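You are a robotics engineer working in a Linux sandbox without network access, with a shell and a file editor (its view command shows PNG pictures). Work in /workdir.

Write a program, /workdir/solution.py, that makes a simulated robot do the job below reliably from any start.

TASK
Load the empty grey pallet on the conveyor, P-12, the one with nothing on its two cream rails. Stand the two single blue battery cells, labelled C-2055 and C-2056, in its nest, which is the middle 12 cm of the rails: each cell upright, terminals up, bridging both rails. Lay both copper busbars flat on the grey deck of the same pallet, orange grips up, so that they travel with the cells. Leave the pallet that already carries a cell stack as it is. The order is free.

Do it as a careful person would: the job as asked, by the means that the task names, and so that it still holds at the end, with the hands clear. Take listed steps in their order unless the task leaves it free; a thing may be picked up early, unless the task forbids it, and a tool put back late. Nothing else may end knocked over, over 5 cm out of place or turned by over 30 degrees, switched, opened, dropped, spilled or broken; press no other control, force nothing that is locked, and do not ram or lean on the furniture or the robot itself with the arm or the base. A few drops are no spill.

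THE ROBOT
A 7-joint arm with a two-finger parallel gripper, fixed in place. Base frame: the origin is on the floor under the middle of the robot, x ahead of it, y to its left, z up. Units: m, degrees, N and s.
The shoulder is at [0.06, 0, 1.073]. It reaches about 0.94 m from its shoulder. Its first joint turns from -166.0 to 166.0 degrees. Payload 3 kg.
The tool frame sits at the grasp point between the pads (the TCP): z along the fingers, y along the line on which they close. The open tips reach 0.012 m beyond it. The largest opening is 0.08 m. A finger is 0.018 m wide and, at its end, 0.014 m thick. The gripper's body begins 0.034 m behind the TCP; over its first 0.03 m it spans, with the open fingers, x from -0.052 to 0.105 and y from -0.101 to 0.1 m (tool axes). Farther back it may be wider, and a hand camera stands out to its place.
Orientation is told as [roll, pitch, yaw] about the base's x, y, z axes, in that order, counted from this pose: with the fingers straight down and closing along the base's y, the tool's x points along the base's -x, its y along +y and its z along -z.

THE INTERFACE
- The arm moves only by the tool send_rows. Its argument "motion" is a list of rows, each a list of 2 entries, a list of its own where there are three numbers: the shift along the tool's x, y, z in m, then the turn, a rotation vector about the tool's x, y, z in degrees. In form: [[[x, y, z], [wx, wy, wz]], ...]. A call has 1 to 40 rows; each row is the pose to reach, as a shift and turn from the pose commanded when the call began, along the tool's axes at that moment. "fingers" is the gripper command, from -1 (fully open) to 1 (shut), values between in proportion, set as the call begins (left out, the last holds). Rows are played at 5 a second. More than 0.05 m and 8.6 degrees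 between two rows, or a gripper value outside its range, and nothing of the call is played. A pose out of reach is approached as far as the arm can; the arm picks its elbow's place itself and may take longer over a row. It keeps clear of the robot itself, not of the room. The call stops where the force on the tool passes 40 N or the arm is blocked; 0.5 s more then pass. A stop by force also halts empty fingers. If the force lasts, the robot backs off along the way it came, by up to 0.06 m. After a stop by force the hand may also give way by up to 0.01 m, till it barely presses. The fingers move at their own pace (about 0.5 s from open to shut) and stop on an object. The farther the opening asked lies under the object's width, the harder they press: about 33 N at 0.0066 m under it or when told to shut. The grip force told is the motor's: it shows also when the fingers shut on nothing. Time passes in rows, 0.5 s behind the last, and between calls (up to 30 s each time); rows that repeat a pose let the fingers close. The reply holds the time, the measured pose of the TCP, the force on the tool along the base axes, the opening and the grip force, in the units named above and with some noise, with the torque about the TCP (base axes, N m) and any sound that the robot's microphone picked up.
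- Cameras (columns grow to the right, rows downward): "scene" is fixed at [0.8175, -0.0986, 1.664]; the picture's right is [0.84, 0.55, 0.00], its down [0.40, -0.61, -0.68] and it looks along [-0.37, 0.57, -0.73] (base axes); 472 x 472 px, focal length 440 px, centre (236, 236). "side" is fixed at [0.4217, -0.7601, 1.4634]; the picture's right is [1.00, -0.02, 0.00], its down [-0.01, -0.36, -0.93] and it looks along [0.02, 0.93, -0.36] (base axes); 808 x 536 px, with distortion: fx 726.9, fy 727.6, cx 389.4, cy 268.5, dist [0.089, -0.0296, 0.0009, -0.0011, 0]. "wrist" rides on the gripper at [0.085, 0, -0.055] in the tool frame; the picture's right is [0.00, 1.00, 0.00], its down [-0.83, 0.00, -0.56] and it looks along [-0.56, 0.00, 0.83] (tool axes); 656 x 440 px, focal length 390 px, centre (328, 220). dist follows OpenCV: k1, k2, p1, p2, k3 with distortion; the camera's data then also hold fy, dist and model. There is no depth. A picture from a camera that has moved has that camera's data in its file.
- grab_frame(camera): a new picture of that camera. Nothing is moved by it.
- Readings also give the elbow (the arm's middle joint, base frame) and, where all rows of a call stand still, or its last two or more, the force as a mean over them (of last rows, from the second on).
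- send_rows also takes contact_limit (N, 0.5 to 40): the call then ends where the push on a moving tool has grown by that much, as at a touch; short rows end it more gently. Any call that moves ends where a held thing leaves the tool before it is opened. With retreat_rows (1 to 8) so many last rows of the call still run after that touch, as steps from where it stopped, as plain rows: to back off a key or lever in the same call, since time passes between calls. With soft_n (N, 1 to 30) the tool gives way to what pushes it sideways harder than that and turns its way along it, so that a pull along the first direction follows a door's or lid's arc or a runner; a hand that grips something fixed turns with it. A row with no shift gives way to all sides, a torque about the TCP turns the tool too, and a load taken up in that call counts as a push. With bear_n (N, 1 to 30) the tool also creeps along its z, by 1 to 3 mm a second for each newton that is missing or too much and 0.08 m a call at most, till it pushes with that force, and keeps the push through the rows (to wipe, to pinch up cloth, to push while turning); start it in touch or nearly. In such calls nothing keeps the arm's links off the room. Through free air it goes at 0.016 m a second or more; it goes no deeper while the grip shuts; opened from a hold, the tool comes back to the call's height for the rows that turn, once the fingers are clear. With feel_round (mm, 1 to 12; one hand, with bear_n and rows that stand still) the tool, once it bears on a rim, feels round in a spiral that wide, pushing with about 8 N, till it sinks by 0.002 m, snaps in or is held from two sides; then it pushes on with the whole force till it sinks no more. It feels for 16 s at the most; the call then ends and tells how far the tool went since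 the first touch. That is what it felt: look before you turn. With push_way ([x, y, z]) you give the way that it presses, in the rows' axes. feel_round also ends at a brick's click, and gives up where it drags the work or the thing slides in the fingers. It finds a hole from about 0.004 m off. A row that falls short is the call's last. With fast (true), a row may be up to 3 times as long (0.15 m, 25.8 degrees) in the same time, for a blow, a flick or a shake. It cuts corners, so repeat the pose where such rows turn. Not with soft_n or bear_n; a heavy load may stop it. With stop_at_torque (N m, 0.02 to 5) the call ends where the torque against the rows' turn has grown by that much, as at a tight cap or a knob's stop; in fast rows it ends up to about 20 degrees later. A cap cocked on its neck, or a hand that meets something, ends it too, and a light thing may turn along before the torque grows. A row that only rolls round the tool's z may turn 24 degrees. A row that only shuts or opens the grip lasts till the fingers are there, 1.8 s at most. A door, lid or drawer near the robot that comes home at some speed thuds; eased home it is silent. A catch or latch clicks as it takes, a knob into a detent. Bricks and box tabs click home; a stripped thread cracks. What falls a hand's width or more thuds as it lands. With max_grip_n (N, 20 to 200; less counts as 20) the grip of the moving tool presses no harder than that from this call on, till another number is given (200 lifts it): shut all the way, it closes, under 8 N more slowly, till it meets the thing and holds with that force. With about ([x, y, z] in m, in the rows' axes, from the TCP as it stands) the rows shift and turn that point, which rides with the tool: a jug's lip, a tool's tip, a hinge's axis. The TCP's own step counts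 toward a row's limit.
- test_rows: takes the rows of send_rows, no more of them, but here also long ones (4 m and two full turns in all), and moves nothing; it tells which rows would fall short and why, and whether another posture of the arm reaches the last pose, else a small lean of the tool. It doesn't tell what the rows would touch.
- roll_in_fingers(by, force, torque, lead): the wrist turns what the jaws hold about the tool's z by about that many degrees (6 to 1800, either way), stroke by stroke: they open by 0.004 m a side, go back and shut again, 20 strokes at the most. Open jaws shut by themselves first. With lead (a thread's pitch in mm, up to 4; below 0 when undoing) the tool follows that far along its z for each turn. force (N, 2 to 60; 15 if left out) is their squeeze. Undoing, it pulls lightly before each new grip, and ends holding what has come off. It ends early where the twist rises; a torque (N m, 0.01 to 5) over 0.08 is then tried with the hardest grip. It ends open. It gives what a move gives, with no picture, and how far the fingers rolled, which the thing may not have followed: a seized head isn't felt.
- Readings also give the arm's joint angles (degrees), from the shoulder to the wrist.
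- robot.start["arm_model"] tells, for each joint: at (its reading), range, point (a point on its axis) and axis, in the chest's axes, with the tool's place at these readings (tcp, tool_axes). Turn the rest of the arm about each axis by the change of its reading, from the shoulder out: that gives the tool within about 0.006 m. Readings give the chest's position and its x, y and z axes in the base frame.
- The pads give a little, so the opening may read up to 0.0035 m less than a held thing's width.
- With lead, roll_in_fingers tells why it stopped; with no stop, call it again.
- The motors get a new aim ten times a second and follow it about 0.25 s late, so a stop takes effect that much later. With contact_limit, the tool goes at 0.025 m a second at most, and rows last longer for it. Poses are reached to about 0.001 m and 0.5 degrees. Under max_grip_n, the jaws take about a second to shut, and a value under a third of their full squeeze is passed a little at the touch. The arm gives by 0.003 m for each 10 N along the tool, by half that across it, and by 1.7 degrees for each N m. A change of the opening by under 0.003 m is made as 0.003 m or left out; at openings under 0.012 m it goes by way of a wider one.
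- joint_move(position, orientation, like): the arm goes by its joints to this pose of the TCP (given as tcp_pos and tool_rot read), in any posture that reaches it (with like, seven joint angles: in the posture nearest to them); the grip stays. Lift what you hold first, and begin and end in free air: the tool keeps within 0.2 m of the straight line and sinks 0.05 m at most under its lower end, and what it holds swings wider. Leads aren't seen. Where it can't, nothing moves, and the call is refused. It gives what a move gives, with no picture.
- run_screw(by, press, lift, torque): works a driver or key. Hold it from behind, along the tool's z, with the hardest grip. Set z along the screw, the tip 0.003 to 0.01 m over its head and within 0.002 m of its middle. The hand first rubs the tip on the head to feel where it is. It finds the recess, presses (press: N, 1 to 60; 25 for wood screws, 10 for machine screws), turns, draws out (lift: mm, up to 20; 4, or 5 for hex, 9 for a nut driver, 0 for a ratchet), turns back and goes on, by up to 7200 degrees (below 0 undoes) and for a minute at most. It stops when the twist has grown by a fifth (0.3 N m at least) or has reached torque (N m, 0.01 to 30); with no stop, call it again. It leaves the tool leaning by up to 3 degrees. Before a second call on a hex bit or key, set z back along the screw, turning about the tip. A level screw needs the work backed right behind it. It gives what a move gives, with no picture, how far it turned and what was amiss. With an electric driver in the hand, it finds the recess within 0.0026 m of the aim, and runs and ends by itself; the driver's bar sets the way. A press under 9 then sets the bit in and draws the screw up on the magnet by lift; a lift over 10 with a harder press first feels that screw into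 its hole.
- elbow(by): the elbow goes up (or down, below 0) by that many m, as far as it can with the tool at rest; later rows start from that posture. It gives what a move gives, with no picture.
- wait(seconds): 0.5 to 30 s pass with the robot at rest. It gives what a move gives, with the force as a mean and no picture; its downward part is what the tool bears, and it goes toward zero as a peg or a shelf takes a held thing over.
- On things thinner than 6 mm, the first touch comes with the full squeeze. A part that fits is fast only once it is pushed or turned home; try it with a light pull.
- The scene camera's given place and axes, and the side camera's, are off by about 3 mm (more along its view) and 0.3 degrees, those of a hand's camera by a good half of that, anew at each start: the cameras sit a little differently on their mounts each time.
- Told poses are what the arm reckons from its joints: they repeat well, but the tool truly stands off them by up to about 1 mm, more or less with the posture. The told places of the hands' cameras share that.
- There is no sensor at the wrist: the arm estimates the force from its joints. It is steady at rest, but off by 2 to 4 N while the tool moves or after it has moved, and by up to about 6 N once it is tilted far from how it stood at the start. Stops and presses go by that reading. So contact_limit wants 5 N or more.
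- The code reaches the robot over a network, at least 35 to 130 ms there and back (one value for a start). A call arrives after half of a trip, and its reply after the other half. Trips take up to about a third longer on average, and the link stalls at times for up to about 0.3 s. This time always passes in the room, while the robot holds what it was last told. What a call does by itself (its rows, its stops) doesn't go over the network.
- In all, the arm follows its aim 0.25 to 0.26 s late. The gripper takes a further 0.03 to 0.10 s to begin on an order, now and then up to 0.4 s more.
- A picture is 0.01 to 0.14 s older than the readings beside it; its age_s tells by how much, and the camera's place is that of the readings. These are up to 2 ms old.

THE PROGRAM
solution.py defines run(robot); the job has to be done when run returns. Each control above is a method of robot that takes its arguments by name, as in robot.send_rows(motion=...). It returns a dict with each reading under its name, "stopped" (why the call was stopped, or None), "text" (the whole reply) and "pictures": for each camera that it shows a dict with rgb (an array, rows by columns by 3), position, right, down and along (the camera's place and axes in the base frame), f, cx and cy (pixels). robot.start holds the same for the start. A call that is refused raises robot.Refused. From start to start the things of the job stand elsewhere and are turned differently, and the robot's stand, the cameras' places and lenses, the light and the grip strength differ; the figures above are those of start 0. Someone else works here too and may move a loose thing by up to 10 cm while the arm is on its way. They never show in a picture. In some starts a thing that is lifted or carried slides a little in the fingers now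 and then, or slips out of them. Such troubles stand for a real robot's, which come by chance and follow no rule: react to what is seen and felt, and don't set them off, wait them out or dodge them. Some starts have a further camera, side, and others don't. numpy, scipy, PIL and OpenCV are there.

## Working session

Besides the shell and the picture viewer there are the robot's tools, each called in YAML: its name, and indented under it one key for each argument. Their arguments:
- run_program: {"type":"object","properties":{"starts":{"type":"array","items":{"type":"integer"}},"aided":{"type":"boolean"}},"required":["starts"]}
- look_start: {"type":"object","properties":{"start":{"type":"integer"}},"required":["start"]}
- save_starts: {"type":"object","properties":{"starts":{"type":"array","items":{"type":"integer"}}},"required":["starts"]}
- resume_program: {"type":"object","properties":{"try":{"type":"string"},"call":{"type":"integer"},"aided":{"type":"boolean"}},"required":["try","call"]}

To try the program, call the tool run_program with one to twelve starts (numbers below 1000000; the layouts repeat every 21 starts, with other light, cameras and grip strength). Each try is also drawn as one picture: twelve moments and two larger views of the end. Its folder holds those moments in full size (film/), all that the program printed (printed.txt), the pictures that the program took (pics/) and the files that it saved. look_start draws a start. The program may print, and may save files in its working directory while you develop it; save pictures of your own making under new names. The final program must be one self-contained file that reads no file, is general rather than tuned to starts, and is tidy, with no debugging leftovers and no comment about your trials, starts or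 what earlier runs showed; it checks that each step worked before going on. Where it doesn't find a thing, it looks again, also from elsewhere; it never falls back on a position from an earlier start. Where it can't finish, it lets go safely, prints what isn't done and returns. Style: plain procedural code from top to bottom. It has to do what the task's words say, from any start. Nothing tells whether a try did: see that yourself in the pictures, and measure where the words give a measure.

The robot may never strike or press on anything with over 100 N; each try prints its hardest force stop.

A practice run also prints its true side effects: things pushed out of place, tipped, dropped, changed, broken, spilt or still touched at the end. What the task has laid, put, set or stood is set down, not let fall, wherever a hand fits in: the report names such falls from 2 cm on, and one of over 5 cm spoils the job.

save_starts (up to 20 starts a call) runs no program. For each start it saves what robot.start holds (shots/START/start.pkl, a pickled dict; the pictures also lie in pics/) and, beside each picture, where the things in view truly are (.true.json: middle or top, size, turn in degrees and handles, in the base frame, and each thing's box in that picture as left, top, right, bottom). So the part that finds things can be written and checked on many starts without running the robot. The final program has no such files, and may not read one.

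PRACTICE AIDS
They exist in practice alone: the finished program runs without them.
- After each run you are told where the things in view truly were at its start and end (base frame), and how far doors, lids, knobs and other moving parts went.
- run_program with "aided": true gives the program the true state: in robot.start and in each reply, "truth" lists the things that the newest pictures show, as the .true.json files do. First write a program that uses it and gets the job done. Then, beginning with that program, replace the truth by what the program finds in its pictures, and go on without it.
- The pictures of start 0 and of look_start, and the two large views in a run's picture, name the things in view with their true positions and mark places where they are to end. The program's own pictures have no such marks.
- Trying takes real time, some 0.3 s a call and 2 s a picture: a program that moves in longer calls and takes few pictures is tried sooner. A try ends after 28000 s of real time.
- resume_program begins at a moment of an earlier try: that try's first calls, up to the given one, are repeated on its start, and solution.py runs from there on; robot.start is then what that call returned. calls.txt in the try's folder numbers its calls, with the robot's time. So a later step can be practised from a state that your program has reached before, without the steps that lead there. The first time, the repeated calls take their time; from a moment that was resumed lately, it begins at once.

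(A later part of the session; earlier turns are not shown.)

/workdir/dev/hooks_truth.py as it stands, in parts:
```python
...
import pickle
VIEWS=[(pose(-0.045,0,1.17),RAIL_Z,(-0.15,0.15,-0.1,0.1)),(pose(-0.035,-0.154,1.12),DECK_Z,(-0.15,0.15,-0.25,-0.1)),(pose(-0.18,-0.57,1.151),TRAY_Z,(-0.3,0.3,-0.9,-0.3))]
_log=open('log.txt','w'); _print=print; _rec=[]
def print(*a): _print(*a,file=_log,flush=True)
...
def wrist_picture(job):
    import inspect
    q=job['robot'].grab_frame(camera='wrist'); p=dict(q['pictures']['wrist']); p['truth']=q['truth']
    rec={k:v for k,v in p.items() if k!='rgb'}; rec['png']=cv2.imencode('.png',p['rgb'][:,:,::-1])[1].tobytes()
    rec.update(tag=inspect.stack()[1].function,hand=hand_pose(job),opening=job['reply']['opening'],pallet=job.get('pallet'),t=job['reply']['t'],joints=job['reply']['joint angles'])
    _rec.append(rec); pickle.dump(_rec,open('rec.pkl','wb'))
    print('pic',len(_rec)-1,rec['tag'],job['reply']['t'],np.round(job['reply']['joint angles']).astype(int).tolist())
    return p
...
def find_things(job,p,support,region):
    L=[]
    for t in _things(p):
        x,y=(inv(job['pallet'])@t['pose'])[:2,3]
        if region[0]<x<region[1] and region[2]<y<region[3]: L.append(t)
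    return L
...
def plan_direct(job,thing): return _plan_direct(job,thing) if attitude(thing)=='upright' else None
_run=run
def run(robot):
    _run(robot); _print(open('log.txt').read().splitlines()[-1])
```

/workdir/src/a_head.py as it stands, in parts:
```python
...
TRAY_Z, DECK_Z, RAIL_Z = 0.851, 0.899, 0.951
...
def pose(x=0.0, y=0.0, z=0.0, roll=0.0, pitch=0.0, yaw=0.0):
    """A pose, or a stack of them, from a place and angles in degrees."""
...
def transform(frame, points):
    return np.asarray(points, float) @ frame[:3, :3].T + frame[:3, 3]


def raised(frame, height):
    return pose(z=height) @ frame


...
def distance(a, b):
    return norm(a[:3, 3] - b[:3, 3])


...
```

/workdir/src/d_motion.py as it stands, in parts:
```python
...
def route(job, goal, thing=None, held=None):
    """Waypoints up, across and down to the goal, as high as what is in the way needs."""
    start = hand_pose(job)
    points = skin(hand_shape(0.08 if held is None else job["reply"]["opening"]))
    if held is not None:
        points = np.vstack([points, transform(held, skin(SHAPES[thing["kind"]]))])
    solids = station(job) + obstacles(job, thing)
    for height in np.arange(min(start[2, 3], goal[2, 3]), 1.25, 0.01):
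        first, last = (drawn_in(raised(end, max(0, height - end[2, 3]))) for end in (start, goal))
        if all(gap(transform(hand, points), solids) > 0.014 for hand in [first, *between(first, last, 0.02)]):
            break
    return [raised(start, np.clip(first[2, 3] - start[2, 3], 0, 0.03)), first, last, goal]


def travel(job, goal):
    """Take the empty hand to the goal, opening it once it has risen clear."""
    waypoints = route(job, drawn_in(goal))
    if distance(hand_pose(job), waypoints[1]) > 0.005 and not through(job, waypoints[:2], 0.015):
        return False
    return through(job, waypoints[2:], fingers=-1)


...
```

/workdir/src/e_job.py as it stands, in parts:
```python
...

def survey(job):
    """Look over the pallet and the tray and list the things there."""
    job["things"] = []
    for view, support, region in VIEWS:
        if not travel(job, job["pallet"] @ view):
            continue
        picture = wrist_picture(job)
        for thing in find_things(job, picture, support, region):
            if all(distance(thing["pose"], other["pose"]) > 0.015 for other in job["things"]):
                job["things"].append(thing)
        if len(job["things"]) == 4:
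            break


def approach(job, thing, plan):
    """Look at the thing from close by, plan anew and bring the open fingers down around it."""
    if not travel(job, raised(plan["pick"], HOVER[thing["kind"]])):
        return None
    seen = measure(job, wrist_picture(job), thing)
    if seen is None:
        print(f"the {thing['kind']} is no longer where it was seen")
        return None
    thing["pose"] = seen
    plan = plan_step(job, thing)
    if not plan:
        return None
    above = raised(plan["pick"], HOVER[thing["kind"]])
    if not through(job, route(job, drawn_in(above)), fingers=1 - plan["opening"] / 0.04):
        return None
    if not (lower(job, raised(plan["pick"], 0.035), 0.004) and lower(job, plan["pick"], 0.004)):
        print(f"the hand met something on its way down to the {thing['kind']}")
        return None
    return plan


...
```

run_program:
  starts: [3,5]
  aided: true

```text
start 3: the program ran to its end; ended at 156 s after 93 calls; force stops 0; side effects: none; picture: runs/020_start3/film.png
truly, at the start (base frame, m): copper busbar middle [0.774, 0.382, 0.859], turned 68.0 degrees; workpiece pallet middle [0.304, 0.767, 0.916], turned 45.0 degrees; copper busbar middle [0.828, 0.269, 0.859], turned 89.0 degrees; battery cell middle [0.598, 0.441, 0.898], turned -150.0 degrees; pallet P-12 nest top [0.297, 0.774, 0.951], turned 45.0 degrees; battery cell middle [0.611, 0.337, 0.9], turned -118.0 degrees
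truly, at the end (base frame, m): copper busbar middle [0.393, 0.653, 0.906], turned -45.0 degrees; workpiece pallet middle [0.304, 0.767, 0.916], turned 45.0 degrees; copper busbar middle [0.416, 0.674, 0.906], turned 135.0 degrees; battery cell middle [0.322, 0.75, 0.998], turned -135.0 degrees; pallet P-12 nest top [0.297, 0.774, 0.951], turned 45.0 degrees; battery cell middle [0.274, 0.799, 0.998], turned -135.0 degrees
in place: 4

start 5: the program ran to its end; ended at 154 s after 91 calls; force stops 0; side effects: cell tipped; cell tipped; picture: runs/020_start5/film.png
truly, at the start (base frame, m): copper busbar middle [0.739, 0.149, 0.859], turned 69.0 degrees; workpiece pallet middle [0.339, 0.661, 0.916], turned 45.0 degrees; copper busbar middle [0.867, 0.192, 0.859], turned -85.0 degrees; battery cell middle [0.661, 0.306, 0.898], turned -44.0 degrees; pallet P-12 nest top [0.332, 0.668, 0.951], turned 45.0 degrees; battery cell middle [0.7, 0.338, 0.898], turned 140.0 degrees
truly, at the end (base frame, m): copper busbar middle [0.451, 0.569, 0.906], turned 135.0 degrees; workpiece pallet middle [0.339, 0.661, 0.916], turned 45.0 degrees; copper busbar middle [0.428, 0.546, 0.906], turned 135.0 degrees; battery cell middle [0.333, 0.667, 0.964], turned 45.0 degrees; pallet P-12 nest top [0.332, 0.668, 0.951], turned 45.0 degrees; battery cell middle [0.263, 0.737, 0.971], turned -135.0 degrees
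in place: 2
```

```bash
cd /workdir; cat runs/020_start3/log.txt; echo; cat runs/020_start5/log.txt
```

```text
pic 0 survey 2.8 [57, 45, 40, 43, -27, 98, 38]
pic 1 survey 4.7 [38, 37, 40, 65, -23, 85, 29]
pic 2 survey 8.2 [-6, 1, 31, 105, -1, 74, -19]
pic 3 approach 12.2 [-1, 18, 33, 113, -3, 39, -30]
pic 4 check_hold 20.3 [2, 25, 29, 116, -8, 29, -28]
   held [1.6 0.  0.3]
pic 5 check_hold 23.1 [-2, 14, 34, 110, 0, 45, -32]
   held [0.  0.  0.6]
pic 6 check_hold 29.2 [65, 55, 26, 45, -31, 71, 41]
   held [-0.8 -0.  -0. ]
   follow False [-0.1  0.4 12.4] stopped in row 11: the force on the tool changed by as much  [  -0.   34. 1019.] [3.7, -0.9, -5.5] {'contact_limit': 8}
pic 7 survey 38.6 [60, 43, 30, 45, -20, 96, 36]
pic 8 survey 40.6 [44, 35, 29, 66, -16, 84, 26]
pic 9 survey 44.1 [10, 1, 16, 105, 0, 74, -19]
pic 10 approach 46.7 [22, 27, 20, 96, -14, 51, 18]
pic 11 check_hold 54.8 [24, 33, 18, 99, -16, 43, 19]
   held [-0.1  0.  -1.1]
pic 12 check_hold 57.5 [22, 24, 21, 92, -12, 58, 16]
   held [-0.   0.   0.7]
pic 13 check_hold 61.9 [59, 50, 24, 52, -23, 75, 34]
   held [ 0.3 -0.  -0.6]
   follow False [ 0.3  0.1 11.7] stopped in row 12: the force on the tool changed by as much  [  -0.  -34. 1021.] [3.1, -1.4, -5.4] {'contact_limit': 8}
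pic 14 survey 71.9 [63, 43, 26, 42, -18, 97, 35]
pic 15 survey 73.8 [47, 34, 25, 66, -14, 83, 25]
pic 16 survey 77.3 [14, 1, 12, 105, 0, 74, -19]
pic 17 approach 82.0 [20, 55, 20, 53, -28, 69, -118]
pic 18 check_hold 91.1 [20, 61, 18, 57, -30, 59, -116]
   held [-0.  -0.  -0.1]
pic 19 check_hold 94.2 [21, 54, 20, 46, -27, 76, -121]
   held [-0.1  0.   1.1]
pic 20 check_hold 100.4 [55, 52, 13, 57, -6, 84, 20]
   held [-0.5 -0.  -0. ]
   follow False [ 0.6  0.9 13.5] stopped in row 11: the force on the tool changed by as much  [ -15. -154.  920.] [1.8, 0.1, 0.8] {'contact_limit': 8}
pic 21 survey 110.1 [68, 42, 15, 42, -10, 97, 33]
pic 22 survey 112.0 [54, 32, 14, 66, -7, 82, 22]
pic 23 survey 115.5 [25, 1, 0, 106, 0, 73, -20]
pic 24 approach 120.7 [13, 51, 12, 60, -15, 60, -152]
pic 25 check_hold 129.8 [13, 57, 11, 63, -17, 50, -151]
   held [-0.5 -0.   0.4]
pic 26 check_hold 133.1 [13, 49, 13, 54, -16, 67, -154]
   held [ 0.1 -0.  -0.9]
pic 27 check_hold 140.1 [43, 43, 27, 82, -28, 50, -147]
   held [-0.2  0.   0.6]
   follow False [ 0.2  0.4 12.2] stopped in row 12: the force on the tool changed by as much  [  10. -154.  919.] [2.8, -2.2, 0.2] {'contact_limit': 8}
pic 28 survey 154.5 [72, 41, 6, 44, -4, 96, 31]
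pic 29 survey 156.4 [60, 32, 4, 66, -2, 82, 19]
in place: 4

pic 0 survey 4.8 [41, 28, 40, 71, -18, 87, 34]
pic 1 survey 6.9 [24, 19, 38, 91, -12, 75, 18]
pic 2 survey 10.4 [-3, 1, 18, 106, 0, 73, -31]
pic 3 approach 15.5 [17, 36, 14, 78, -9, 67, 73]
   follow False [-0.2  1.1  3.4] stopped in row 8: the force on the tool changed by as much a [  28. -493.  931.] [1.3, 0.5, 0.3] {'contact_limit': 10}
pic 4 check_hold 24.4 [18, 40, 13, 81, -10, 60, 73]
   held [ 0.8  0.  -2.4]
pic 5 check_hold 26.9 [18, 35, 14, 71, -8, 76, 72]
   held [ 0.1  0.  -0.4]
pic 6 check_hold 32.0 [49, 40, 33, 68, -21, 77, 35]
   held [-0.4  0.   0.2]
   follow False [-0.   0.2 12.7] stopped in row 11: the force on the tool changed by as much  [  -0.   34. 1031.] [0.4, 1.4, -5.8] {'contact_limit': 8}
pic 7 survey 41.8 [43, 28, 37, 71, -16, 86, 33]
pic 8 survey 43.8 [27, 18, 34, 91, -10, 75, 18]
pic 9 survey 47.3 [0, 0, 14, 106, 0, 73, -31]
pic 10 approach 51.1 [16, 26, 13, 95, -11, 59, 78]
pic 11 check_hold 59.1 [17, 31, 12, 98, -13, 50, 80]
   held [ 0.  -0.   1.1]
pic 12 check_hold 61.8 [17, 23, 13, 91, -10, 65, 77]
   held [ 0.2  0.  -1.1]
   follow True [-2.  -0.7 -2. ]  [  -2.  -33. 1043.] [-0.1, 0.6, -8.7] {}
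pic 13 check_hold 66.5 [38, 32, 36, 84, -22, 67, 32]
   held [-0.2  0.   0.5]
   follow False [-0.1 -0.2 12.1] stopped in row 11: the force on the tool changed by as much  [  -0.  -34. 1020.] [0.1, -0.6, -4.7] {'contact_limit': 8}
pic 14 survey 75.3 [43, 28, 37, 71, -17, 87, 33]
pic 15 survey 77.4 [27, 18, 35, 91, -11, 75, 18]
pic 16 survey 80.9 [0, 1, 14, 106, 0, 73, -31]
pic 17 approach 83.8 [5, 32, 9, 89, -6, 60, 37]
pic 18 check_hold 92.9 [5, 39, 8, 92, -6, 49, 36]
   held [ 0.4  0.  -0.8]
pic 19 check_hold 96.1 [5, 28, 9, 85, -4, 67, 35]
   held [ 0.  -0.   0.6]
pic 20 check_hold 102.6 [32, 35, 28, 92, -19, 58, 21]
   held [-0.4  0.   0.3]
   follow False [ 0.4  0.6 13.7] stopped in row 11: the force on the tool changed by as much  [  14. -154.  919.] [-0.4, 0.5, 0.7] {'contact_limit': 8}
pic 21 survey 112.1 [45, 26, 34, 72, -14, 86, 32]
pic 22 survey 114.1 [30, 17, 31, 91, -9, 74, 17]
pic 23 survey 117.6 [4, 0, 10, 106, 0, 73, -31]
pic 24 approach 123.5 [2, 57, 23, 50, -24, 64, -163]
pic 25 check_hold 132.5 [2, 63, 22, 54, -26, 54, -161]
   held [ 0.5  0.  -0.7]
pic 26 check_hold 135.7 [3, 55, 24, 45, -23, 70, -164]
   held [ 0.2  0.  -0.8]
pic 27 check_hold 142.4 [43, 34, 15, 87, -6, 71, 15]
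   held [-1.2 -0.   0.3]
   follow False [-0.1  0.3 11.9] stopped in row 12: the force on the tool changed by as much  [ -16. -154.  920.] [1.1, -0.3, -0.2] {'contact_limit': 8}
pic 28 survey 152.2 [55, 25, 20, 72, -9, 85, 29]
pic 29 survey 154.3 [42, 16, 16, 91, -4, 74, 14]
in place: 2
```

View /workdir/runs/020_start5/film.png

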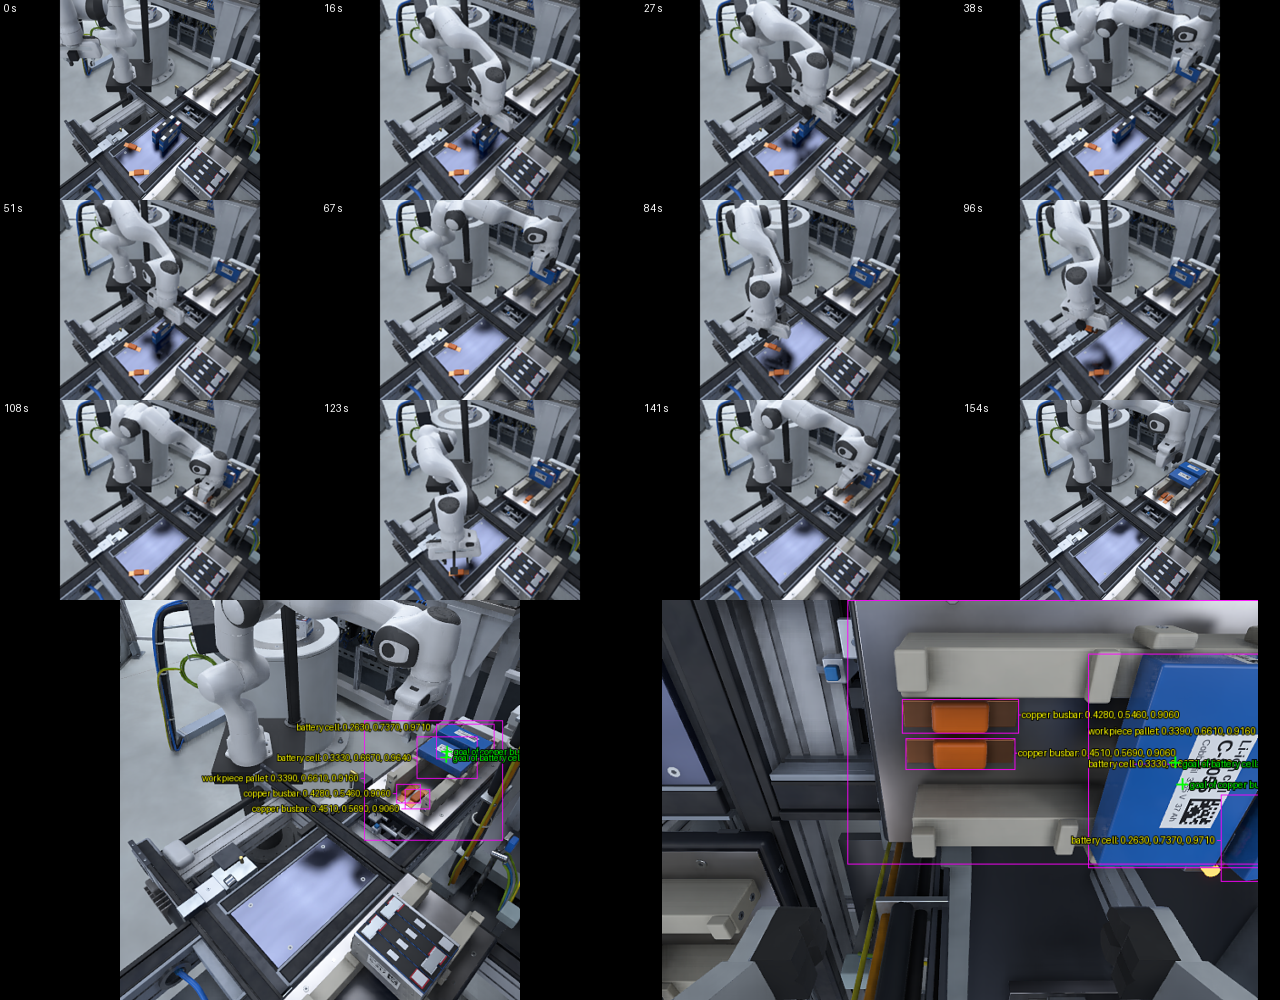

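```bash
cd /workdir; cat > dev/recs.py <<'EOF'
import pickle,cv2,numpy as np
def load(run):
    R=pickle.load(open(f'/workdir/runs/{run}/rec.pkl','rb'))
    for r in R:
        r['rgb']=cv2.imdecode(np.frombuffer(r['png'],np.uint8),1)[:,:,::-1].copy(); r['run']=run
    return R
def sheet(ims,n,sc=1,out='/tmp/m.png'):
    ims=[cv2.resize(i,None,fx=sc,fy=sc,interpolation=cv2.INTER_AREA if sc<1 else cv2.INTER_CUBIC) for i in ims]
    H=max(i.shape[0] for i in ims);W=max(i.shape[1] for i in ims)
    ims=[cv2.copyMakeBorder(i,0,H-i.shape[0],0,W-i.shape[1],0) for i in ims]
    while len(ims)%n: ims.append(np.zeros_like(ims[0]))
    cv2.imwrite(out,np.vstack([np.hstack(ims[k:k+n]) for k in range(0,len(ims),n)])[:,:,::-1])
EOF
python3 - <<'EOF'
import sys; sys.path.insert(0,'dev')
from recs import *
exec(open('src/a_head.py').read())
R=load('020_start5')
for k in (22,26,27,28):
    r=R[k]; h=inv(r['pallet'])@r['hand']
    print(k,(h[:3,3]*1000).round(),Rotation.from_matrix(h[:3,:3]).as_euler('xyz',degrees=True).round(),[(t['name'],(transform(inv(r['pallet']),t['centre'])*1000).round(),t['tilt']) for t in r['truth'] if 'centre' in t and 'pallet' not in t['name']])
sheet([R[k]['rgb'] for k in (0,1,3,4,6,7,17,18,20,22,27,28)],3,0.7)
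EOF
tail -16 runs/020_start5/calls.txt
```

```text
22 [ -35. -153. 1120.] [ 0. -0.  0.] [('copper busbar', array([  14., -154.,  906.]), 0), ('copper busbar', array([  42., -715.,  859.]), 1), ('battery cell', array([ -1., -35., 998.]), 0), ('battery cell', array([ -0.,  34., 998.]), 0)]
26 [  37. -712. 1033.] [  0.  12. 140.] [('copper busbar', array([  14., -154.,  906.]), 0), ('copper busbar', array([  39., -713., 1018.]), 1), ('battery cell', array([ -1., -35., 998.]), 0), ('battery cell', array([ -0.,  34., 998.]), 0), ('cell stack', array([ 259., -578.,  985.]), 0)]
27 [ -17. -154.  945.] [ 0. 12. -0.] [('copper busbar', array([  14., -154.,  906.]), 0), ('copper busbar', array([ -21., -155.,  931.]), 1), ('battery cell', array([ -1., -35., 998.]), 0), ('battery cell', array([ -0.,  34., 998.]), 0)]
28 [ -45.    0. 1169.] [-0. -0. -0.] [('copper busbar', array([  14., -154.,  906.]), 0), ('copper busbar', array([ -18., -154.,  906.]), 0), ('battery cell', array([  0.,  -1., 964.]), 90), ('battery cell', array([  0.,  98., 971.]), 99)]
76 131.2 s send_rows
77 132.5 s send_rows
78 132.6 s grab_frame
79 135.7 s send_rows
80 135.8 s grab_frame
81 141.3 s send_rows
82 142.4 s send_rows
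83 142.5 s grab_frame
84 143.7 s send_rows
85 146.7 s send_rows
86 148.1 s send_rows
87 149.8 s send_rows
88 152.2 s send_rows
89 152.2 s grab_frame
90 154.3 s send_rows
91 154.3 s grab_frame
```

View /tmp/m.png

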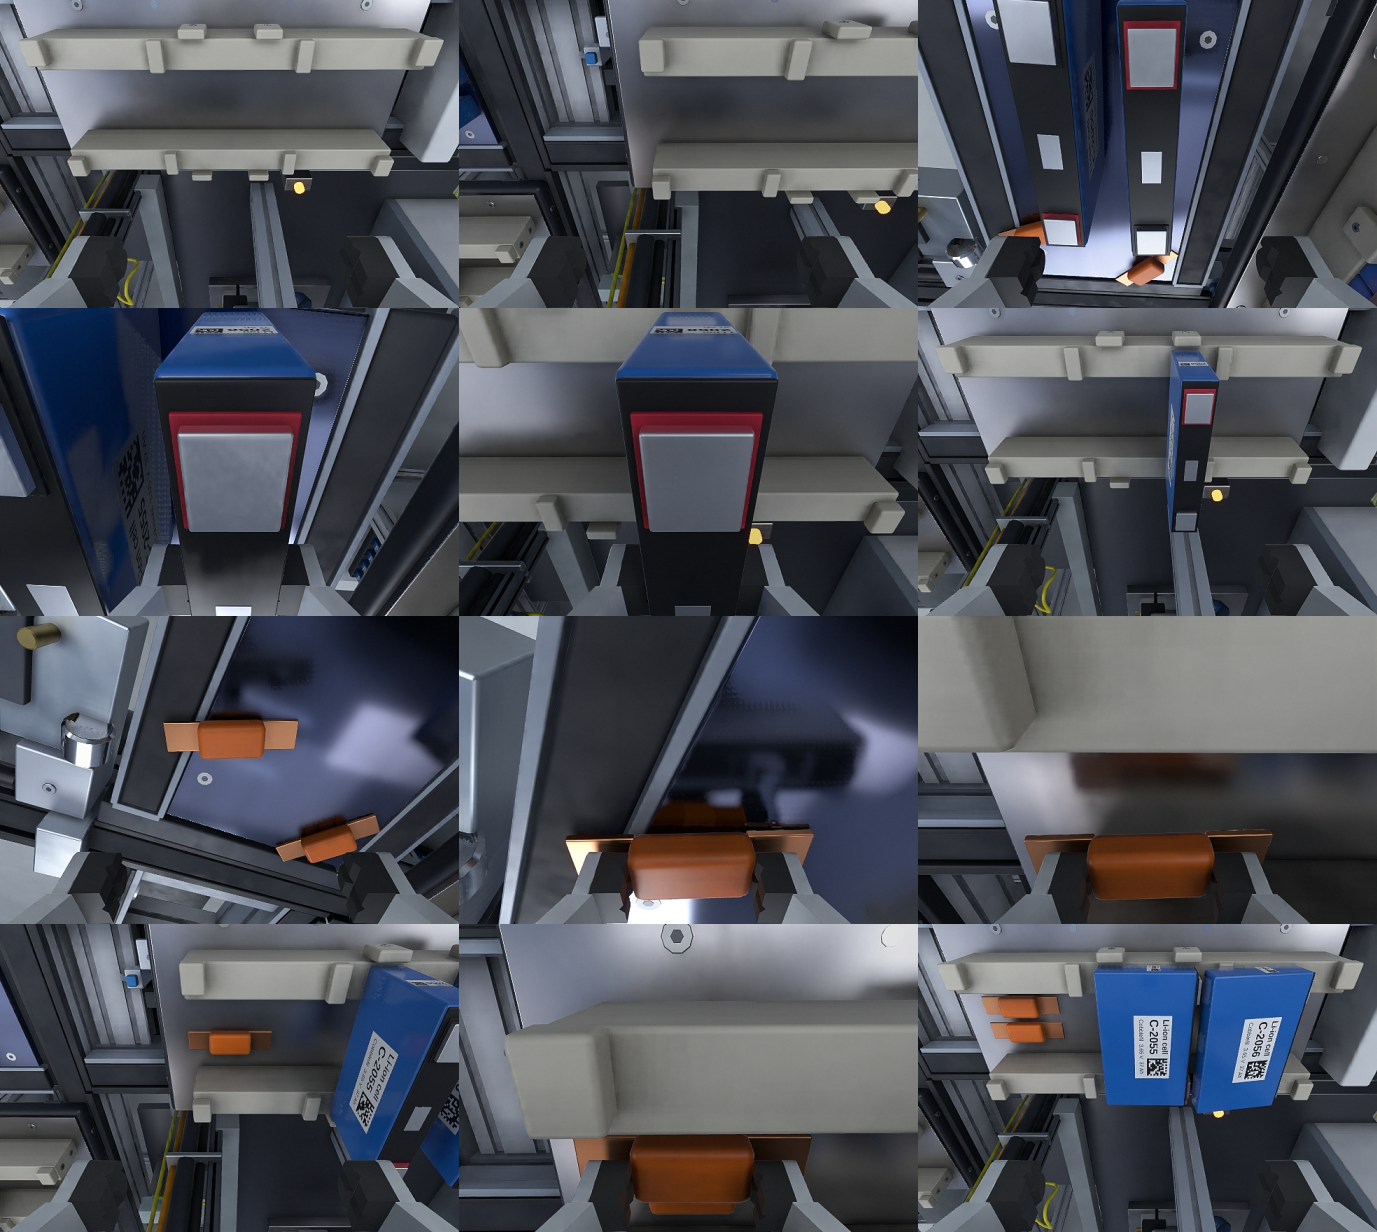

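```bash
cd /workdir; grep -c joint_move runs/020_start*/calls.txt; python3 - <<'EOF'
s=open('src/d_motion.py').read()
s=s.replace("np.arange(min(start[2, 3], goal[2, 3]), 1.25, 0.01)","np.arange(max(start[2, 3], goal[2, 3]), 1.35, 0.01)")
s=s.replace("raised(end, max(0, height - end[2, 3]))","raised(end, height - end[2, 3])")
open('src/d_motion.py','w').write(s)
s=open('src/e_job.py').read()
a=s.index('def survey'); b=s.index('def approach')
s=s[:a]+'''def survey(job):
    """Look over the pallet and the tray and list the things there."""
    found = []
    for view, support, region in VIEWS:
        if not travel(job, job["pallet"] @ view):
            continue
        picture = wrist_picture(job)
        for thing in find_things(job, picture, support, region):
            if all(distance(thing["pose"], other["pose"]) > 0.015 for other in found):
                found.append(thing)
        if len(found) == 4:
            break
    job["things"] = found


'''+s[b:]
open('src/e_job.py','w').write(s)
s=open('dev/hooks_truth.py').read()
s=s.replace("VIEWS=[(pose(-0.045,0,1.17),RAIL_Z,(-0.15,0.15,-0.1,0.1)),(pose(-0.035,-0.154,1.12),DECK_Z,(-0.15,0.15,-0.25,-0.1)),","VIEWS=[(pose(-0.045,-0.02,1.17),RAIL_Z,(-0.15,0.15,-0.25,0.25)),")
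s=s.replace("_run=run\n","""_tidy=tidy_elbow
def tidy_elbow(job):
    a=job['reply']['joint angles']; _tidy(job)
    if a is not job['reply']['joint angles']: print('   elbow',a,job['reply']['joint angles'],job['reply']['stopped'])
_run=run
""")
open('dev/hooks_truth.py','w').write(s)
EOF
cat src/a_head.py src/c_plan.py src/d_motion.py src/e_job.py dev/hooks_truth.py > solution.py; python3 -c "import solution"; rm -f log.txt
```

```text
runs/020_start3/calls.txt:1
runs/020_start5/calls.txt:0
```

run_program:
  starts: [1,6,7,8,9,10,12,13,14,15,16,17]
  aided: true

```text
start 1: the program ran to its end; ended at 190 s after 104 calls; force stops 0; side effects: none; picture: runs/021_start1/film.png
truly, at the start (base frame, m): copper busbar middle [0.772, -0.487, 0.858], turned -6.0 degrees; workpiece pallet middle [0.757, 0.228, 0.916], turned 0.0 degrees; copper busbar middle [0.682, -0.388, 0.859], turned 131.0 degrees; battery cell middle [0.776, -0.218, 0.9], turned -168.0 degrees; pallet P-12 nest top [0.757, 0.237, 0.951], turned 0.0 degrees; battery cell middle [0.772, -0.287, 0.9], turned -7.0 degrees
truly, at the end (base frame, m): copper busbar middle [0.739, 0.083, 0.906], turned 90.0 degrees; workpiece pallet middle [0.757, 0.228, 0.916], turned 0.0 degrees; copper busbar middle [0.77, 0.083, 0.906], turned 90.0 degrees; battery cell middle [0.757, 0.203, 0.998], turned 180.0 degrees; pallet P-12 nest top [0.757, 0.237, 0.951], turned 0.0 degrees; battery cell middle [0.756, 0.272, 0.998], turned 0.0 degrees
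in place: 4

start 6: the program ran to its end; ended at 188 s after 104 calls; force stops 0; side effects: none; picture: runs/021_start6/film.png
truly, at the start (base frame, m): copper busbar middle [0.704, -0.445, 0.859], turned -134.0 degrees; workpiece pallet middle [0.757, 0.278, 0.916], turned 0.0 degrees; copper busbar middle [0.796, -0.355, 0.858], turned 100.0 degrees; battery cell middle [0.723, -0.16, 0.9], turned 0.0 degrees; pallet P-12 nest top [0.757, 0.287, 0.951], turned 0.0 degrees; battery cell middle [0.731, -0.239, 0.898], turned -157.0 degrees
truly, at the end (base frame, m): copper busbar middle [0.77, 0.133, 0.906], turned -90.0 degrees; workpiece pallet middle [0.757, 0.278, 0.916], turned 0.0 degrees; copper busbar middle [0.738, 0.133, 0.906], turned 90.0 degrees; battery cell middle [0.758, 0.322, 0.998], turned 0.0 degrees; pallet P-12 nest top [0.757, 0.287, 0.951], turned 0.0 degrees; battery cell middle [0.757, 0.252, 0.998], turned 180.0 degrees
in place: 4

start 7: the program ran to its end; ended at 210 s after 112 calls; force stops 0; side effects: none; picture: runs/021_start7/film.png
truly, at the start (base frame, m): copper busbar middle [0.712, 0.223, 0.86], turned -161.0 degrees; workpiece pallet middle [0.339, 0.732, 0.916], turned 45.0 degrees; copper busbar middle [0.879, 0.281, 0.859], turned -180.0 degrees; battery cell middle [0.684, 0.404, 0.898], turned 8.0 degrees; pallet P-12 nest top [0.332, 0.738, 0.951], turned 45.0 degrees; battery cell middle [0.73, 0.33, 0.898], turned 45.0 degrees
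truly, at the end (base frame, m): copper busbar middle [0.451, 0.638, 0.906], turned -45.0 degrees; workpiece pallet middle [0.339, 0.732, 0.916], turned 45.0 degrees; copper busbar middle [0.428, 0.616, 0.906], turned 135.0 degrees; battery cell middle [0.309, 0.763, 0.998], turned 45.0 degrees; pallet P-12 nest top [0.332, 0.738, 0.951], turned 45.0 degrees; battery cell middle [0.356, 0.713, 0.998], turned 45.0 degrees
in place: 4

start 8: the program ran to its end; ended at 180 s after 99 calls; force stops 0; side effects: none; picture: runs/021_start8/film.png
truly, at the start (base frame, m): copper busbar middle [0.751, 0.353, 0.859], turned -48.0 degrees; workpiece pallet middle [0.303, 0.696, 0.916], turned 45.0 degrees; copper busbar middle [0.734, 0.146, 0.86], turned 61.0 degrees; battery cell middle [0.575, 0.369, 0.9], turned 54.0 degrees; pallet P-12 nest top [0.297, 0.703, 0.951], turned 45.0 degrees; battery cell middle [0.612, 0.265, 0.9], turned 87.0 degrees
truly, at the end (base frame, m): copper busbar middle [0.416, 0.603, 0.906], turned -45.0 degrees; workpiece pallet middle [0.303, 0.696, 0.916], turned 45.0 degrees; copper busbar middle [0.393, 0.581, 0.906], turned 136.0 degrees; battery cell middle [0.321, 0.68, 0.998], turned 45.0 degrees; pallet P-12 nest top [0.297, 0.703, 0.951], turned 45.0 degrees; battery cell middle [0.273, 0.728, 0.998], turned 45.0 degrees
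in place: 4

start 9: the program ran to its end; ended at 193 s after 104 calls; force stops 0; side effects: none; picture: runs/021_start9/film.png
truly, at the start (base frame, m): copper busbar middle [0.822, -0.014, 0.859], turned 107.0 degrees; workpiece pallet middle [0.339, 0.52, 0.916], turned 45.0 degrees; copper busbar middle [0.88, 0.038, 0.859], turned -37.0 degrees; battery cell middle [0.686, 0.21, 0.9], turned -106.0 degrees; pallet P-12 nest top [0.332, 0.526, 0.951], turned 45.0 degrees; battery cell middle [0.728, 0.123, 0.898], turned -136.0 degrees
truly, at the end (base frame, m): copper busbar middle [0.451, 0.426, 0.906], turned 135.0 degrees; workpiece pallet middle [0.339, 0.52, 0.916], turned 45.0 degrees; copper busbar middle [0.427, 0.404, 0.906], turned -45.0 degrees; battery cell middle [0.308, 0.551, 0.998], turned -135.0 degrees; pallet P-12 nest top [0.332, 0.526, 0.951], turned 45.0 degrees; battery cell middle [0.356, 0.502, 0.998], turned -135.0 degrees
in place: 4

start 10: the program ran to its end; ended at 189 s after 101 calls; force stops 0; side effects: none; picture: runs/021_start10/film.png
truly, at the start (base frame, m): copper busbar middle [0.689, 0.187, 0.86], turned 26.0 degrees; workpiece pallet middle [0.303, 0.696, 0.916], turned 45.0 degrees; copper busbar middle [0.785, 0.247, 0.858], turned -135.0 degrees; battery cell middle [0.587, 0.322, 0.899], turned 119.0 degrees; pallet P-12 nest top [0.297, 0.703, 0.951], turned 45.0 degrees; battery cell middle [0.711, 0.339, 0.898], turned -20.0 degrees
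truly, at the end (base frame, m): copper busbar middle [0.415, 0.603, 0.906], turned 135.0 degrees; workpiece pallet middle [0.303, 0.696, 0.916], turned 45.0 degrees; copper busbar middle [0.392, 0.581, 0.906], turned -45.0 degrees; battery cell middle [0.321, 0.68, 0.998], turned 45.0 degrees; pallet P-12 nest top [0.297, 0.703, 0.951], turned 45.0 degrees; battery cell middle [0.273, 0.728, 0.998], turned 45.0 degrees
in place: 4

start 12: the program ran to its end; ended at 215 s after 118 calls; force stops 0; side effects: none; picture: runs/021_start12/film.png
truly, at the start (base frame, m): copper busbar middle [0.765, 0.024, 0.858], turned -82.0 degrees; workpiece pallet middle [0.339, 0.52, 0.916], turned 45.0 degrees; copper busbar middle [0.874, 0.066, 0.859], turned 168.0 degrees; battery cell middle [0.635, 0.154, 0.9], turned 39.0 degrees; pallet P-12 nest top [0.332, 0.526, 0.951], turned 45.0 degrees; battery cell middle [0.733, 0.141, 0.9], turned 27.0 degrees
truly, at the end (base frame, m): copper busbar middle [0.45, 0.427, 0.906], turned -45.0 degrees; workpiece pallet middle [0.339, 0.52, 0.916], turned 45.0 degrees; copper busbar middle [0.428, 0.404, 0.906], turned 135.0 degrees; battery cell middle [0.357, 0.502, 0.998], turned 45.0 degrees; pallet P-12 nest top [0.332, 0.526, 0.951], turned 45.0 degrees; battery cell middle [0.308, 0.55, 0.998], turned 45.0 degrees
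in place: 4

start 13: the program ran to its end; ended at 144 s after 82 calls; force stops 0; side effects: busbar was dropped, not set down; copper busbar was let fall 5 cm into its place; picture: runs/021_start13/film.png
truly, at the start (base frame, m): copper busbar middle [0.683, -0.481, 0.859], turned 46.0 degrees; workpiece pallet middle [0.757, 0.228, 0.916], turned 0.0 degrees; copper busbar middle [0.753, -0.395, 0.858], turned -169.0 degrees; battery cell middle [0.737, -0.243, 0.898], turned -166.0 degrees; pallet P-12 nest top [0.757, 0.237, 0.951], turned 0.0 degrees; battery cell middle [0.8, -0.3, 0.9], turned 0.0 degrees
truly, at the end (base frame, m): copper busbar middle [0.77, 0.083, 0.906], turned 90.0 degrees; workpiece pallet middle [0.757, 0.228, 0.916], turned 0.0 degrees; copper busbar middle [0.749, -0.388, 0.863], turned -179.0 degrees; battery cell middle [0.757, 0.203, 0.998], turned -180.0 degrees; pallet P-12 nest top [0.757, 0.237, 0.951], turned 0.0 degrees; battery cell middle [0.756, 0.272, 0.998], turned 0.0 degrees
in place: 3

start 14: the program ran to its end; ended at 170 s after 94 calls; force stops 0; side effects: none; picture: runs/021_start14/film.png
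truly, at the start (base frame, m): copper busbar middle [0.782, 0.237, 0.858], turned -162.0 degrees; workpiece pallet middle [0.339, 0.732, 0.916], turned 45.0 degrees; copper busbar middle [0.729, 0.319, 0.858], turned 153.0 degrees; battery cell middle [0.627, 0.4, 0.9], turned 45.0 degrees; pallet P-12 nest top [0.332, 0.738, 0.951], turned 45.0 degrees; battery cell middle [0.776, 0.375, 0.899], turned -51.0 degrees
truly, at the end (base frame, m): copper busbar middle [0.428, 0.616, 0.906], turned 135.0 degrees; workpiece pallet middle [0.339, 0.732, 0.916], turned 45.0 degrees; copper busbar middle [0.45, 0.638, 0.906], turned 135.0 degrees; battery cell middle [0.308, 0.763, 0.998], turned 45.0 degrees; pallet P-12 nest top [0.332, 0.738, 0.951], turned 45.0 degrees; battery cell middle [0.356, 0.714, 0.998], turned 45.0 degrees
in place: 4

start 15: the program ran to its end; ended at 198 s after 101 calls; force stops 0; side effects: cell tipped; picture: runs/021_start15/film.png
truly, at the start (base frame, m): copper busbar middle [0.762, 0.043, 0.859], turned 124.0 degrees; workpiece pallet middle [0.339, 0.59, 0.916], turned 45.0 degrees; copper busbar middle [0.884, 0.112, 0.859], turned 178.0 degrees; battery cell middle [0.803, 0.181, 0.9], turned -160.0 degrees; pallet P-12 nest top [0.332, 0.597, 0.951], turned 45.0 degrees; battery cell middle [0.668, 0.296, 0.9], turned 14.0 degrees
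truly, at the end (base frame, m): copper busbar middle [0.755, 0.027, 0.86], turned 132.0 degrees; workpiece pallet middle [0.339, 0.59, 0.916], turned 45.0 degrees; copper busbar middle [0.45, 0.498, 0.906], turned -45.0 degrees; battery cell middle [0.723, 0.063, 0.875], turned -154.0 degrees; pallet P-12 nest top [0.332, 0.597, 0.951], turned 45.0 degrees; battery cell middle [0.308, 0.621, 0.998], turned 45.0 degrees
in place: 2

start 16: the program ran to its end; ended at 192 s after 106 calls; force stops 0; side effects: none; picture: runs/021_start16/film.png
truly, at the start (base frame, m): copper busbar middle [0.645, -0.423, 0.859], turned 33.0 degrees; workpiece pallet middle [0.707, 0.278, 0.916], turned 0.0 degrees; copper busbar middle [0.791, -0.44, 0.86], turned 133.0 degrees; battery cell middle [0.78, -0.195, 0.9], turned -70.0 degrees; pallet P-12 nest top [0.707, 0.287, 0.951], turned 0.0 degrees; battery cell middle [0.736, -0.304, 0.9], turned 5.0 degrees
truly, at the end (base frame, m): copper busbar middle [0.721, 0.132, 0.906], turned 91.0 degrees; workpiece pallet middle [0.707, 0.278, 0.916], turned 0.0 degrees; copper busbar middle [0.689, 0.132, 0.906], turned -90.0 degrees; battery cell middle [0.706, 0.253, 0.998], turned 0.0 degrees; pallet P-12 nest top [0.707, 0.287, 0.951], turned 0.0 degrees; battery cell middle [0.707, 0.32, 0.998], turned 0.0 degrees
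in place: 4

start 17: the program ran to its end; ended at 148 s after 83 calls; force stops 0; side effects: none; picture: runs/021_start17/film.png
truly, at the start (base frame, m): copper busbar middle [0.712, 0.244, 0.858], turned 140.0 degrees; workpiece pallet middle [0.339, 0.732, 0.916], turned 45.0 degrees; copper busbar middle [0.744, 0.319, 0.858], turned 119.0 degrees; battery cell middle [0.673, 0.461, 0.9], turned -133.0 degrees; pallet P-12 nest top [0.332, 0.738, 0.951], turned 45.0 degrees; battery cell middle [0.817, 0.319, 0.898], turned -45.0 degrees
truly, at the end (base frame, m): copper busbar middle [0.428, 0.616, 0.906], turned 135.0 degrees; workpiece pallet middle [0.339, 0.732, 0.916], turned 45.0 degrees; copper busbar middle [0.451, 0.639, 0.906], turned 135.0 degrees; battery cell middle [0.309, 0.761, 0.998], turned -135.0 degrees; pallet P-12 nest top [0.332, 0.738, 0.951], turned 45.0 degrees; battery cell middle [0.357, 0.714, 0.998], turned 45.0 degrees
in place: 4
```

```bash
cd /workdir; for d in runs/021_*; do echo "== $d"; grep -v "^pic\|held \[ *-\?[01]\.[0-9]* *-\?0\.[0-9]* *-\?[01]\.[0-9]* *\]\|follow False.*contact_limit': 8" $d/log.txt | cut -c1-200; done; cat runs/021_start15/log.txt | cut -c1-170
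```

```text
== runs/021_start1
   follow True [-1.9  0.1 -1.8]  [  11. -154.  941.] [0.8, 0.4, -1.4] {}
   elbow [3.3, 12.9, -40.4, 93.7, 8.7, 76.7, -38.6] [-30.7, 10.0, -2.2, 94.0, 0.6, 75.9, -33.3] None
   follow True [ 2.4 -0.8 -0.6]  [ -43.  -21. 1169.] [0.3, 2.4, -0.9] {'fingers': -1}
in place: 4
== runs/021_start10
   follow True [-2.8 -1.7  2.5]  [-183. -569. 1154.] [-1.5, 0.0, -1.6] {'fingers': -1}
   elbow [52.5, -4.4, -32.8, 111.0, -2.4, 73.0, -24.6] [19.8, -3.7, -1.1, 110.9, 0.0, 73.0, -26.4] None
   follow False [ -0.7  -0.5 -92. ] stopped in row 5: the held thing left the tool; the commande [ -88. -641.  940.] [-0.7, -1.6, -0.4] {}
the busbar is not in the fingers
   held [ 0.7  0.  -3.6]
in place: 4
== runs/021_start12
the busbar is not in the fingers
   elbow [41.8, -3.3, -41.4, 109.7, -2.1, 73.2, -43.6] [4.4, -2.6, -4.9, 109.9, -0.1, 73.1, -45.1] None
   follow True [-1.5  0.1 -2.4]  [  56. -705.  970.] [-3.6, -2.2, 0.8] {'fingers': -1}
   follow True [-1.1 -0.9 -3.1]  [ -46.  -20. 1167.] [-2.3, 0.2, 0.6] {'fingers': -1}
   follow True [ 2.6  0.9 -2.5]  [-177. -571. 1148.] [-0.6, -0.8, 1.8] {'fingers': -1}
in place: 4
== runs/021_start13
   held [ 0.3  0.  -3.1]
   elbow [-0.7, 11.4, -35.6, 94.5, 6.8, 76.1, -37.5] [-30.9, 9.4, -2.0, 94.6, 0.2, 75.8, -33.2] None
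   follow False [  7.9  -4.9 -61.4] stopped in row 6: the held thing left the tool; the commande [ -14. -627.  972.] [-0.3, 0.6, 0.2] {}
the busbar is not in the fingers
in place: 3
== runs/021_start14
   follow False [ 0.5  0.3 34.2] stopped in row 3: the force on the tool changed by as much a [  58. -571.  955.] [-1.0, 1.0, 3.9] {'contact_limit': 10}
   follow False [ 0.2  0.4 33.1] stopped in row 3: the force on the tool changed by as much a [  58. -570.  954.] [-1.7, 0.0, -0.6] {'contact_limit': 10}
the hand met something on its way down to the cell
   follow True [ 0.   0.4 -3.1]  [  -0.  -34. 1042.] [-2.2, 0.9, -8.0] {}
   follow True [-1.1 -1.3 -2.2]  [-182. -570. 1149.] [-0.3, -0.3, -1.1] {'fingers': -1}
   follow True [1.4 0.8 2.4]  [-178. -570. 1153.] [0.7, 2.9, -2.0] {'fingers': -1}
in place: 4
== runs/021_start15
   follow False [-0.1  0.8  0.9] stopped in row 9: the held thing left the tool; the commande [  39. -627. 1056.] [0.5, 0.0, -1.0] {}
the cell is not in the fingers
   follow False [ 199.4 -110.8   38.8] stopped in row 5: the held thing left the tool; the commande [  39. -711.  936.] [0.4, 0.9, -1.4] {}
the busbar is not in the fingers
   elbow [62.0, -2.7, -54.0, 108.2, -2.6, 73.5, -36.3] [30.0, -1.8, -22.6, 108.3, -1.1, 73.4, -37.5] None
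   held [-0.3  0.  -2.5]
   elbow [43.8, -2.2, -36.3, 108.7, -1.4, 73.2, -37.0] [19.7, -1.8, -12.6, 108.7, -0.5, 73.2, -37.8] None
in place: 2
== runs/021_start16
   elbow [13.8, -3.8, -43.8, 110.0, -2.8, 73.1, -29.1] [-30.9, -2.7, -0.3, 109.9, -0.1, 73.1, -31.2] None
   follow True [-1.2 -0.1  2.4]  [ -30. -490.  899.] [-1.0, 1.6, -1.2] {}
in place: 4
== runs/021_start17
   follow True [ 2.   1.5 -0.1]  [-177. -570. 1151.] [1.7, 1.6, 1.5] {'fingers': -1}
in place: 4
== runs/021_start6
   follow True [ 0.2 -0.1 -2.6]  [-180. -570. 1148.] [0.1, -0.8, 0.1] {'fingers': -1}
   follow True [-2.   0.   1.7]  [-182. -570. 1153.] [0.8, 0.6, 1.4] {'fingers': -1}
   elbow [3.2, 6.0, -33.5, 100.4, 3.6, 74.5, -31.3] [-28.9, 5.0, 0.1, 100.5, 0.2, 74.4, -29.0] None
in place: 4
== runs/021_start7
   follow False [  0.3  -0.2 -58.4] stopped in row 5: the held thing left the tool; the commande [  12. -485.  996.] [0.0, 0.3, -1.2] {}
the cell is not in the fingers
   follow True [ 2.1  1.4 -1.9]  [-177. -570. 1149.] [-0.3, -0.6, -0.8] {'fingers': -1}
   follow True [0.7 0.9 2.8]  [1.000e+00 3.400e+01 1.048e+03] [0.7, 0.1, -8.2] {}
   follow True [ 1.   0.5 -2.3]  [-179. -570. 1149.] [1.7, 2.1, 0.5] {'fingers': -1}
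   follow True [ 1.4  2.2 -0.8]  [   2.  -33. 1044.] [-1.6, 0.0, -9.1] {}
   follow True [-1.8 -1.7 -2. ]  [-182. -570. 1149.] [-0.9, 0.6, -0.2] {'fingers': -1}
   held [ 0.3 -0.  -5.8]
   follow True [-1.7 -1.5 -1.2]  [-182. -570. 1150.] [0.7, 0.9, -1.0] {'fingers': -1}
the busbar is not in the fingers
   follow True [ 1.8  2.4 -0.2]  [ -47.  -22. 1170.] [-1.6, 0.5, 0.5] {'fingers': -1}
in place: 4
== runs/021_start8
   follow True [-1.5 -1.3  1.7]  [-182. -570. 1153.] [-0.2, 1.1, 0.4] {'fingers': -1}
   follow False [  0.3   0.  -51.2] stopped in row 6: the held thing left the tool; the commande [ -39. -433. 1004.] [0.1, 0.2, 0.4] {}
the cell is not in the fingers
   held [-0.  -0.  -2.1]
in place: 4
== runs/021_start9
   follow True [1.5 0.7 2.1]  [-178. -571. 1153.] [-0.4, -0.4, 2.2] {'fingers': -1}
   elbow [68.9, -6.6, -66.6, 109.6, -6.3, 73.1, -40.9] [9.3, -2.6, -9.6, 109.8, -0.5, 72.6, -45.4] None
in place: 4
pic 0 survey 3.5 [34, 10, 34, 93, -6, 79, 24]
pic 1 survey 7.8 [6, -2, 1, 108, 0, 73, -38]
pic 2 approach 11.0 [12, 42, 2, 68, -1, 66, -6]
pic 3 check_hold 19.3 [12, 46, 2, 72, -1, 58, -6]
   held [-0.1  0.  -0.1]
   follow False [-0.1  0.8  0.9] stopped in row 9: the held thing left the tool; the commande [  39. -627. 1056.] [0.5, 0.0, -1.0] {}
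the cell is not in the fingers
pic 4 survey 31.4 [42, 9, 26, 94, -4, 78, 23]
pic 5 survey 35.6 [13, -2, -6, 108, 0, 73, -38]
pic 6 approach 38.7 [26, 24, 0, 97, -1, 55, 13]
pic 7 check_hold 46.9 [26, 30, 0, 101, -1, 45, 13]
   held [-0.2  0.  -0.1]
pic 8 check_hold 49.5 [26, 21, 0, 94, -1, 61, 13]
   held [ 0.3 -0.  -0.3]
pic 9 check_hold 54.5 [52, 21, 19, 96, -10, 61, 29]
   held [-0.3  0.   0.1]
   follow False [ 0.4  0.1 12.1] stopped in row 10: the force on the tool changed by as much  [1.00e+00 3.40e+01 1.02e+03] [1.9, 1.0, -7.0] {'contact_limit': 8}
pic 10 survey 65.5 [47, 8, 20, 94, -3, 78, 22]
pic 11 survey 69.8 [18, -2, -11, 109, 0, 73, -38]
pic 12 approach 78.5 [7, 56, 2, 50, -4, 62, -168]
pic 13 check_hold 89.5 [7, 63, 3, 52, -5, 54, -168]
   held [ 0.4 -0.  -0.6]
pic 14 check_hold 91.5 [6, 58, 3, 51, -6, 60, -168]
   held [-0.   0.  -0.5]
   follow False [ 199.4 -110.8   38.8] stopped in row 5: the held thing left the tool; the commande [  39. -711.  936.] [0.4, 0.9, -1.4] {}
the busbar is not in the fingers
pic 15 survey 104.5 [52, 8, 14, 93, -2, 78, 22]
pic 16 survey 108.7 [28, -2, -21, 109, -1, 73, -38]
pic 17 approach 117.2 [11, 55, -5, 52, 1, 61, -167]
pic 18 check_hold 128.4 [11, 62, -6, 55, 3, 52, -168]
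   held [-0.4  0.  -0.6]
pic 19 check_hold 130.2 [11, 57, -6, 54, 2, 58, -168]
   held [ 0.5 -0.  -0.8]
pic 20 check_hold 137.4 [49, 40, -36, 92, 28, 68, 4]
   held [-0.5  0.   0.7]
   follow False [ 1.3  0.2 13. ] stopped in row 12: the force on the tool changed by as much  [ -22. -493.  873.] [-0.2, -0.7, 0.4] {'contact_limit': 8}
pic 21 survey 152.8 [82, 8, -18, 94, 3, 78, 18]
pic 22 survey 157.1 [62, -3, -54, 108, -3, 74, -36]
   elbow [62.0, -2.7, -54.0, 108.2, -2.6, 73.5, -36.3] [30.0, -1.8, -22.6, 108.3, -1.1, 73.4, -37.5] None
pic 23 approach 163.2 [34, 23, -14, 103, 7, 55, -73]
pic 24 check_hold 172.6 [32, 32, -11, 105, 8, 44, -74]
   held [ 0.4 -0.   0.5]
pic 25 check_hold 174.6 [32, 24, -12, 104, 6, 53, -73]
   held [-0.3  0.  -2.5]
pic 26 check_hold 178.6 [63, 23, -12, 107, 6, 50, 3]
   held [0.2 0.  0.4]
   follow False [ 0.5  0.  12.5] stopped in row 11: the force on the tool changed by as much  [  13. -154.  920.] [1.0, 0.3, 0.4] {'contact_limit': 8}
pic 27 survey 191.6 [68, 8, -3, 93, 0, 78, 20]
pic 28 survey 195.8 [44, -2, -36, 109, -1, 73, -37]
   elbow [43.8, -2.2, -36.3, 108.7, -1.4, 73.2, -37.0] [19.7, -1.8, -12.6, 108.7, -0.5, 73.2, -37.8] None
in place: 2
```

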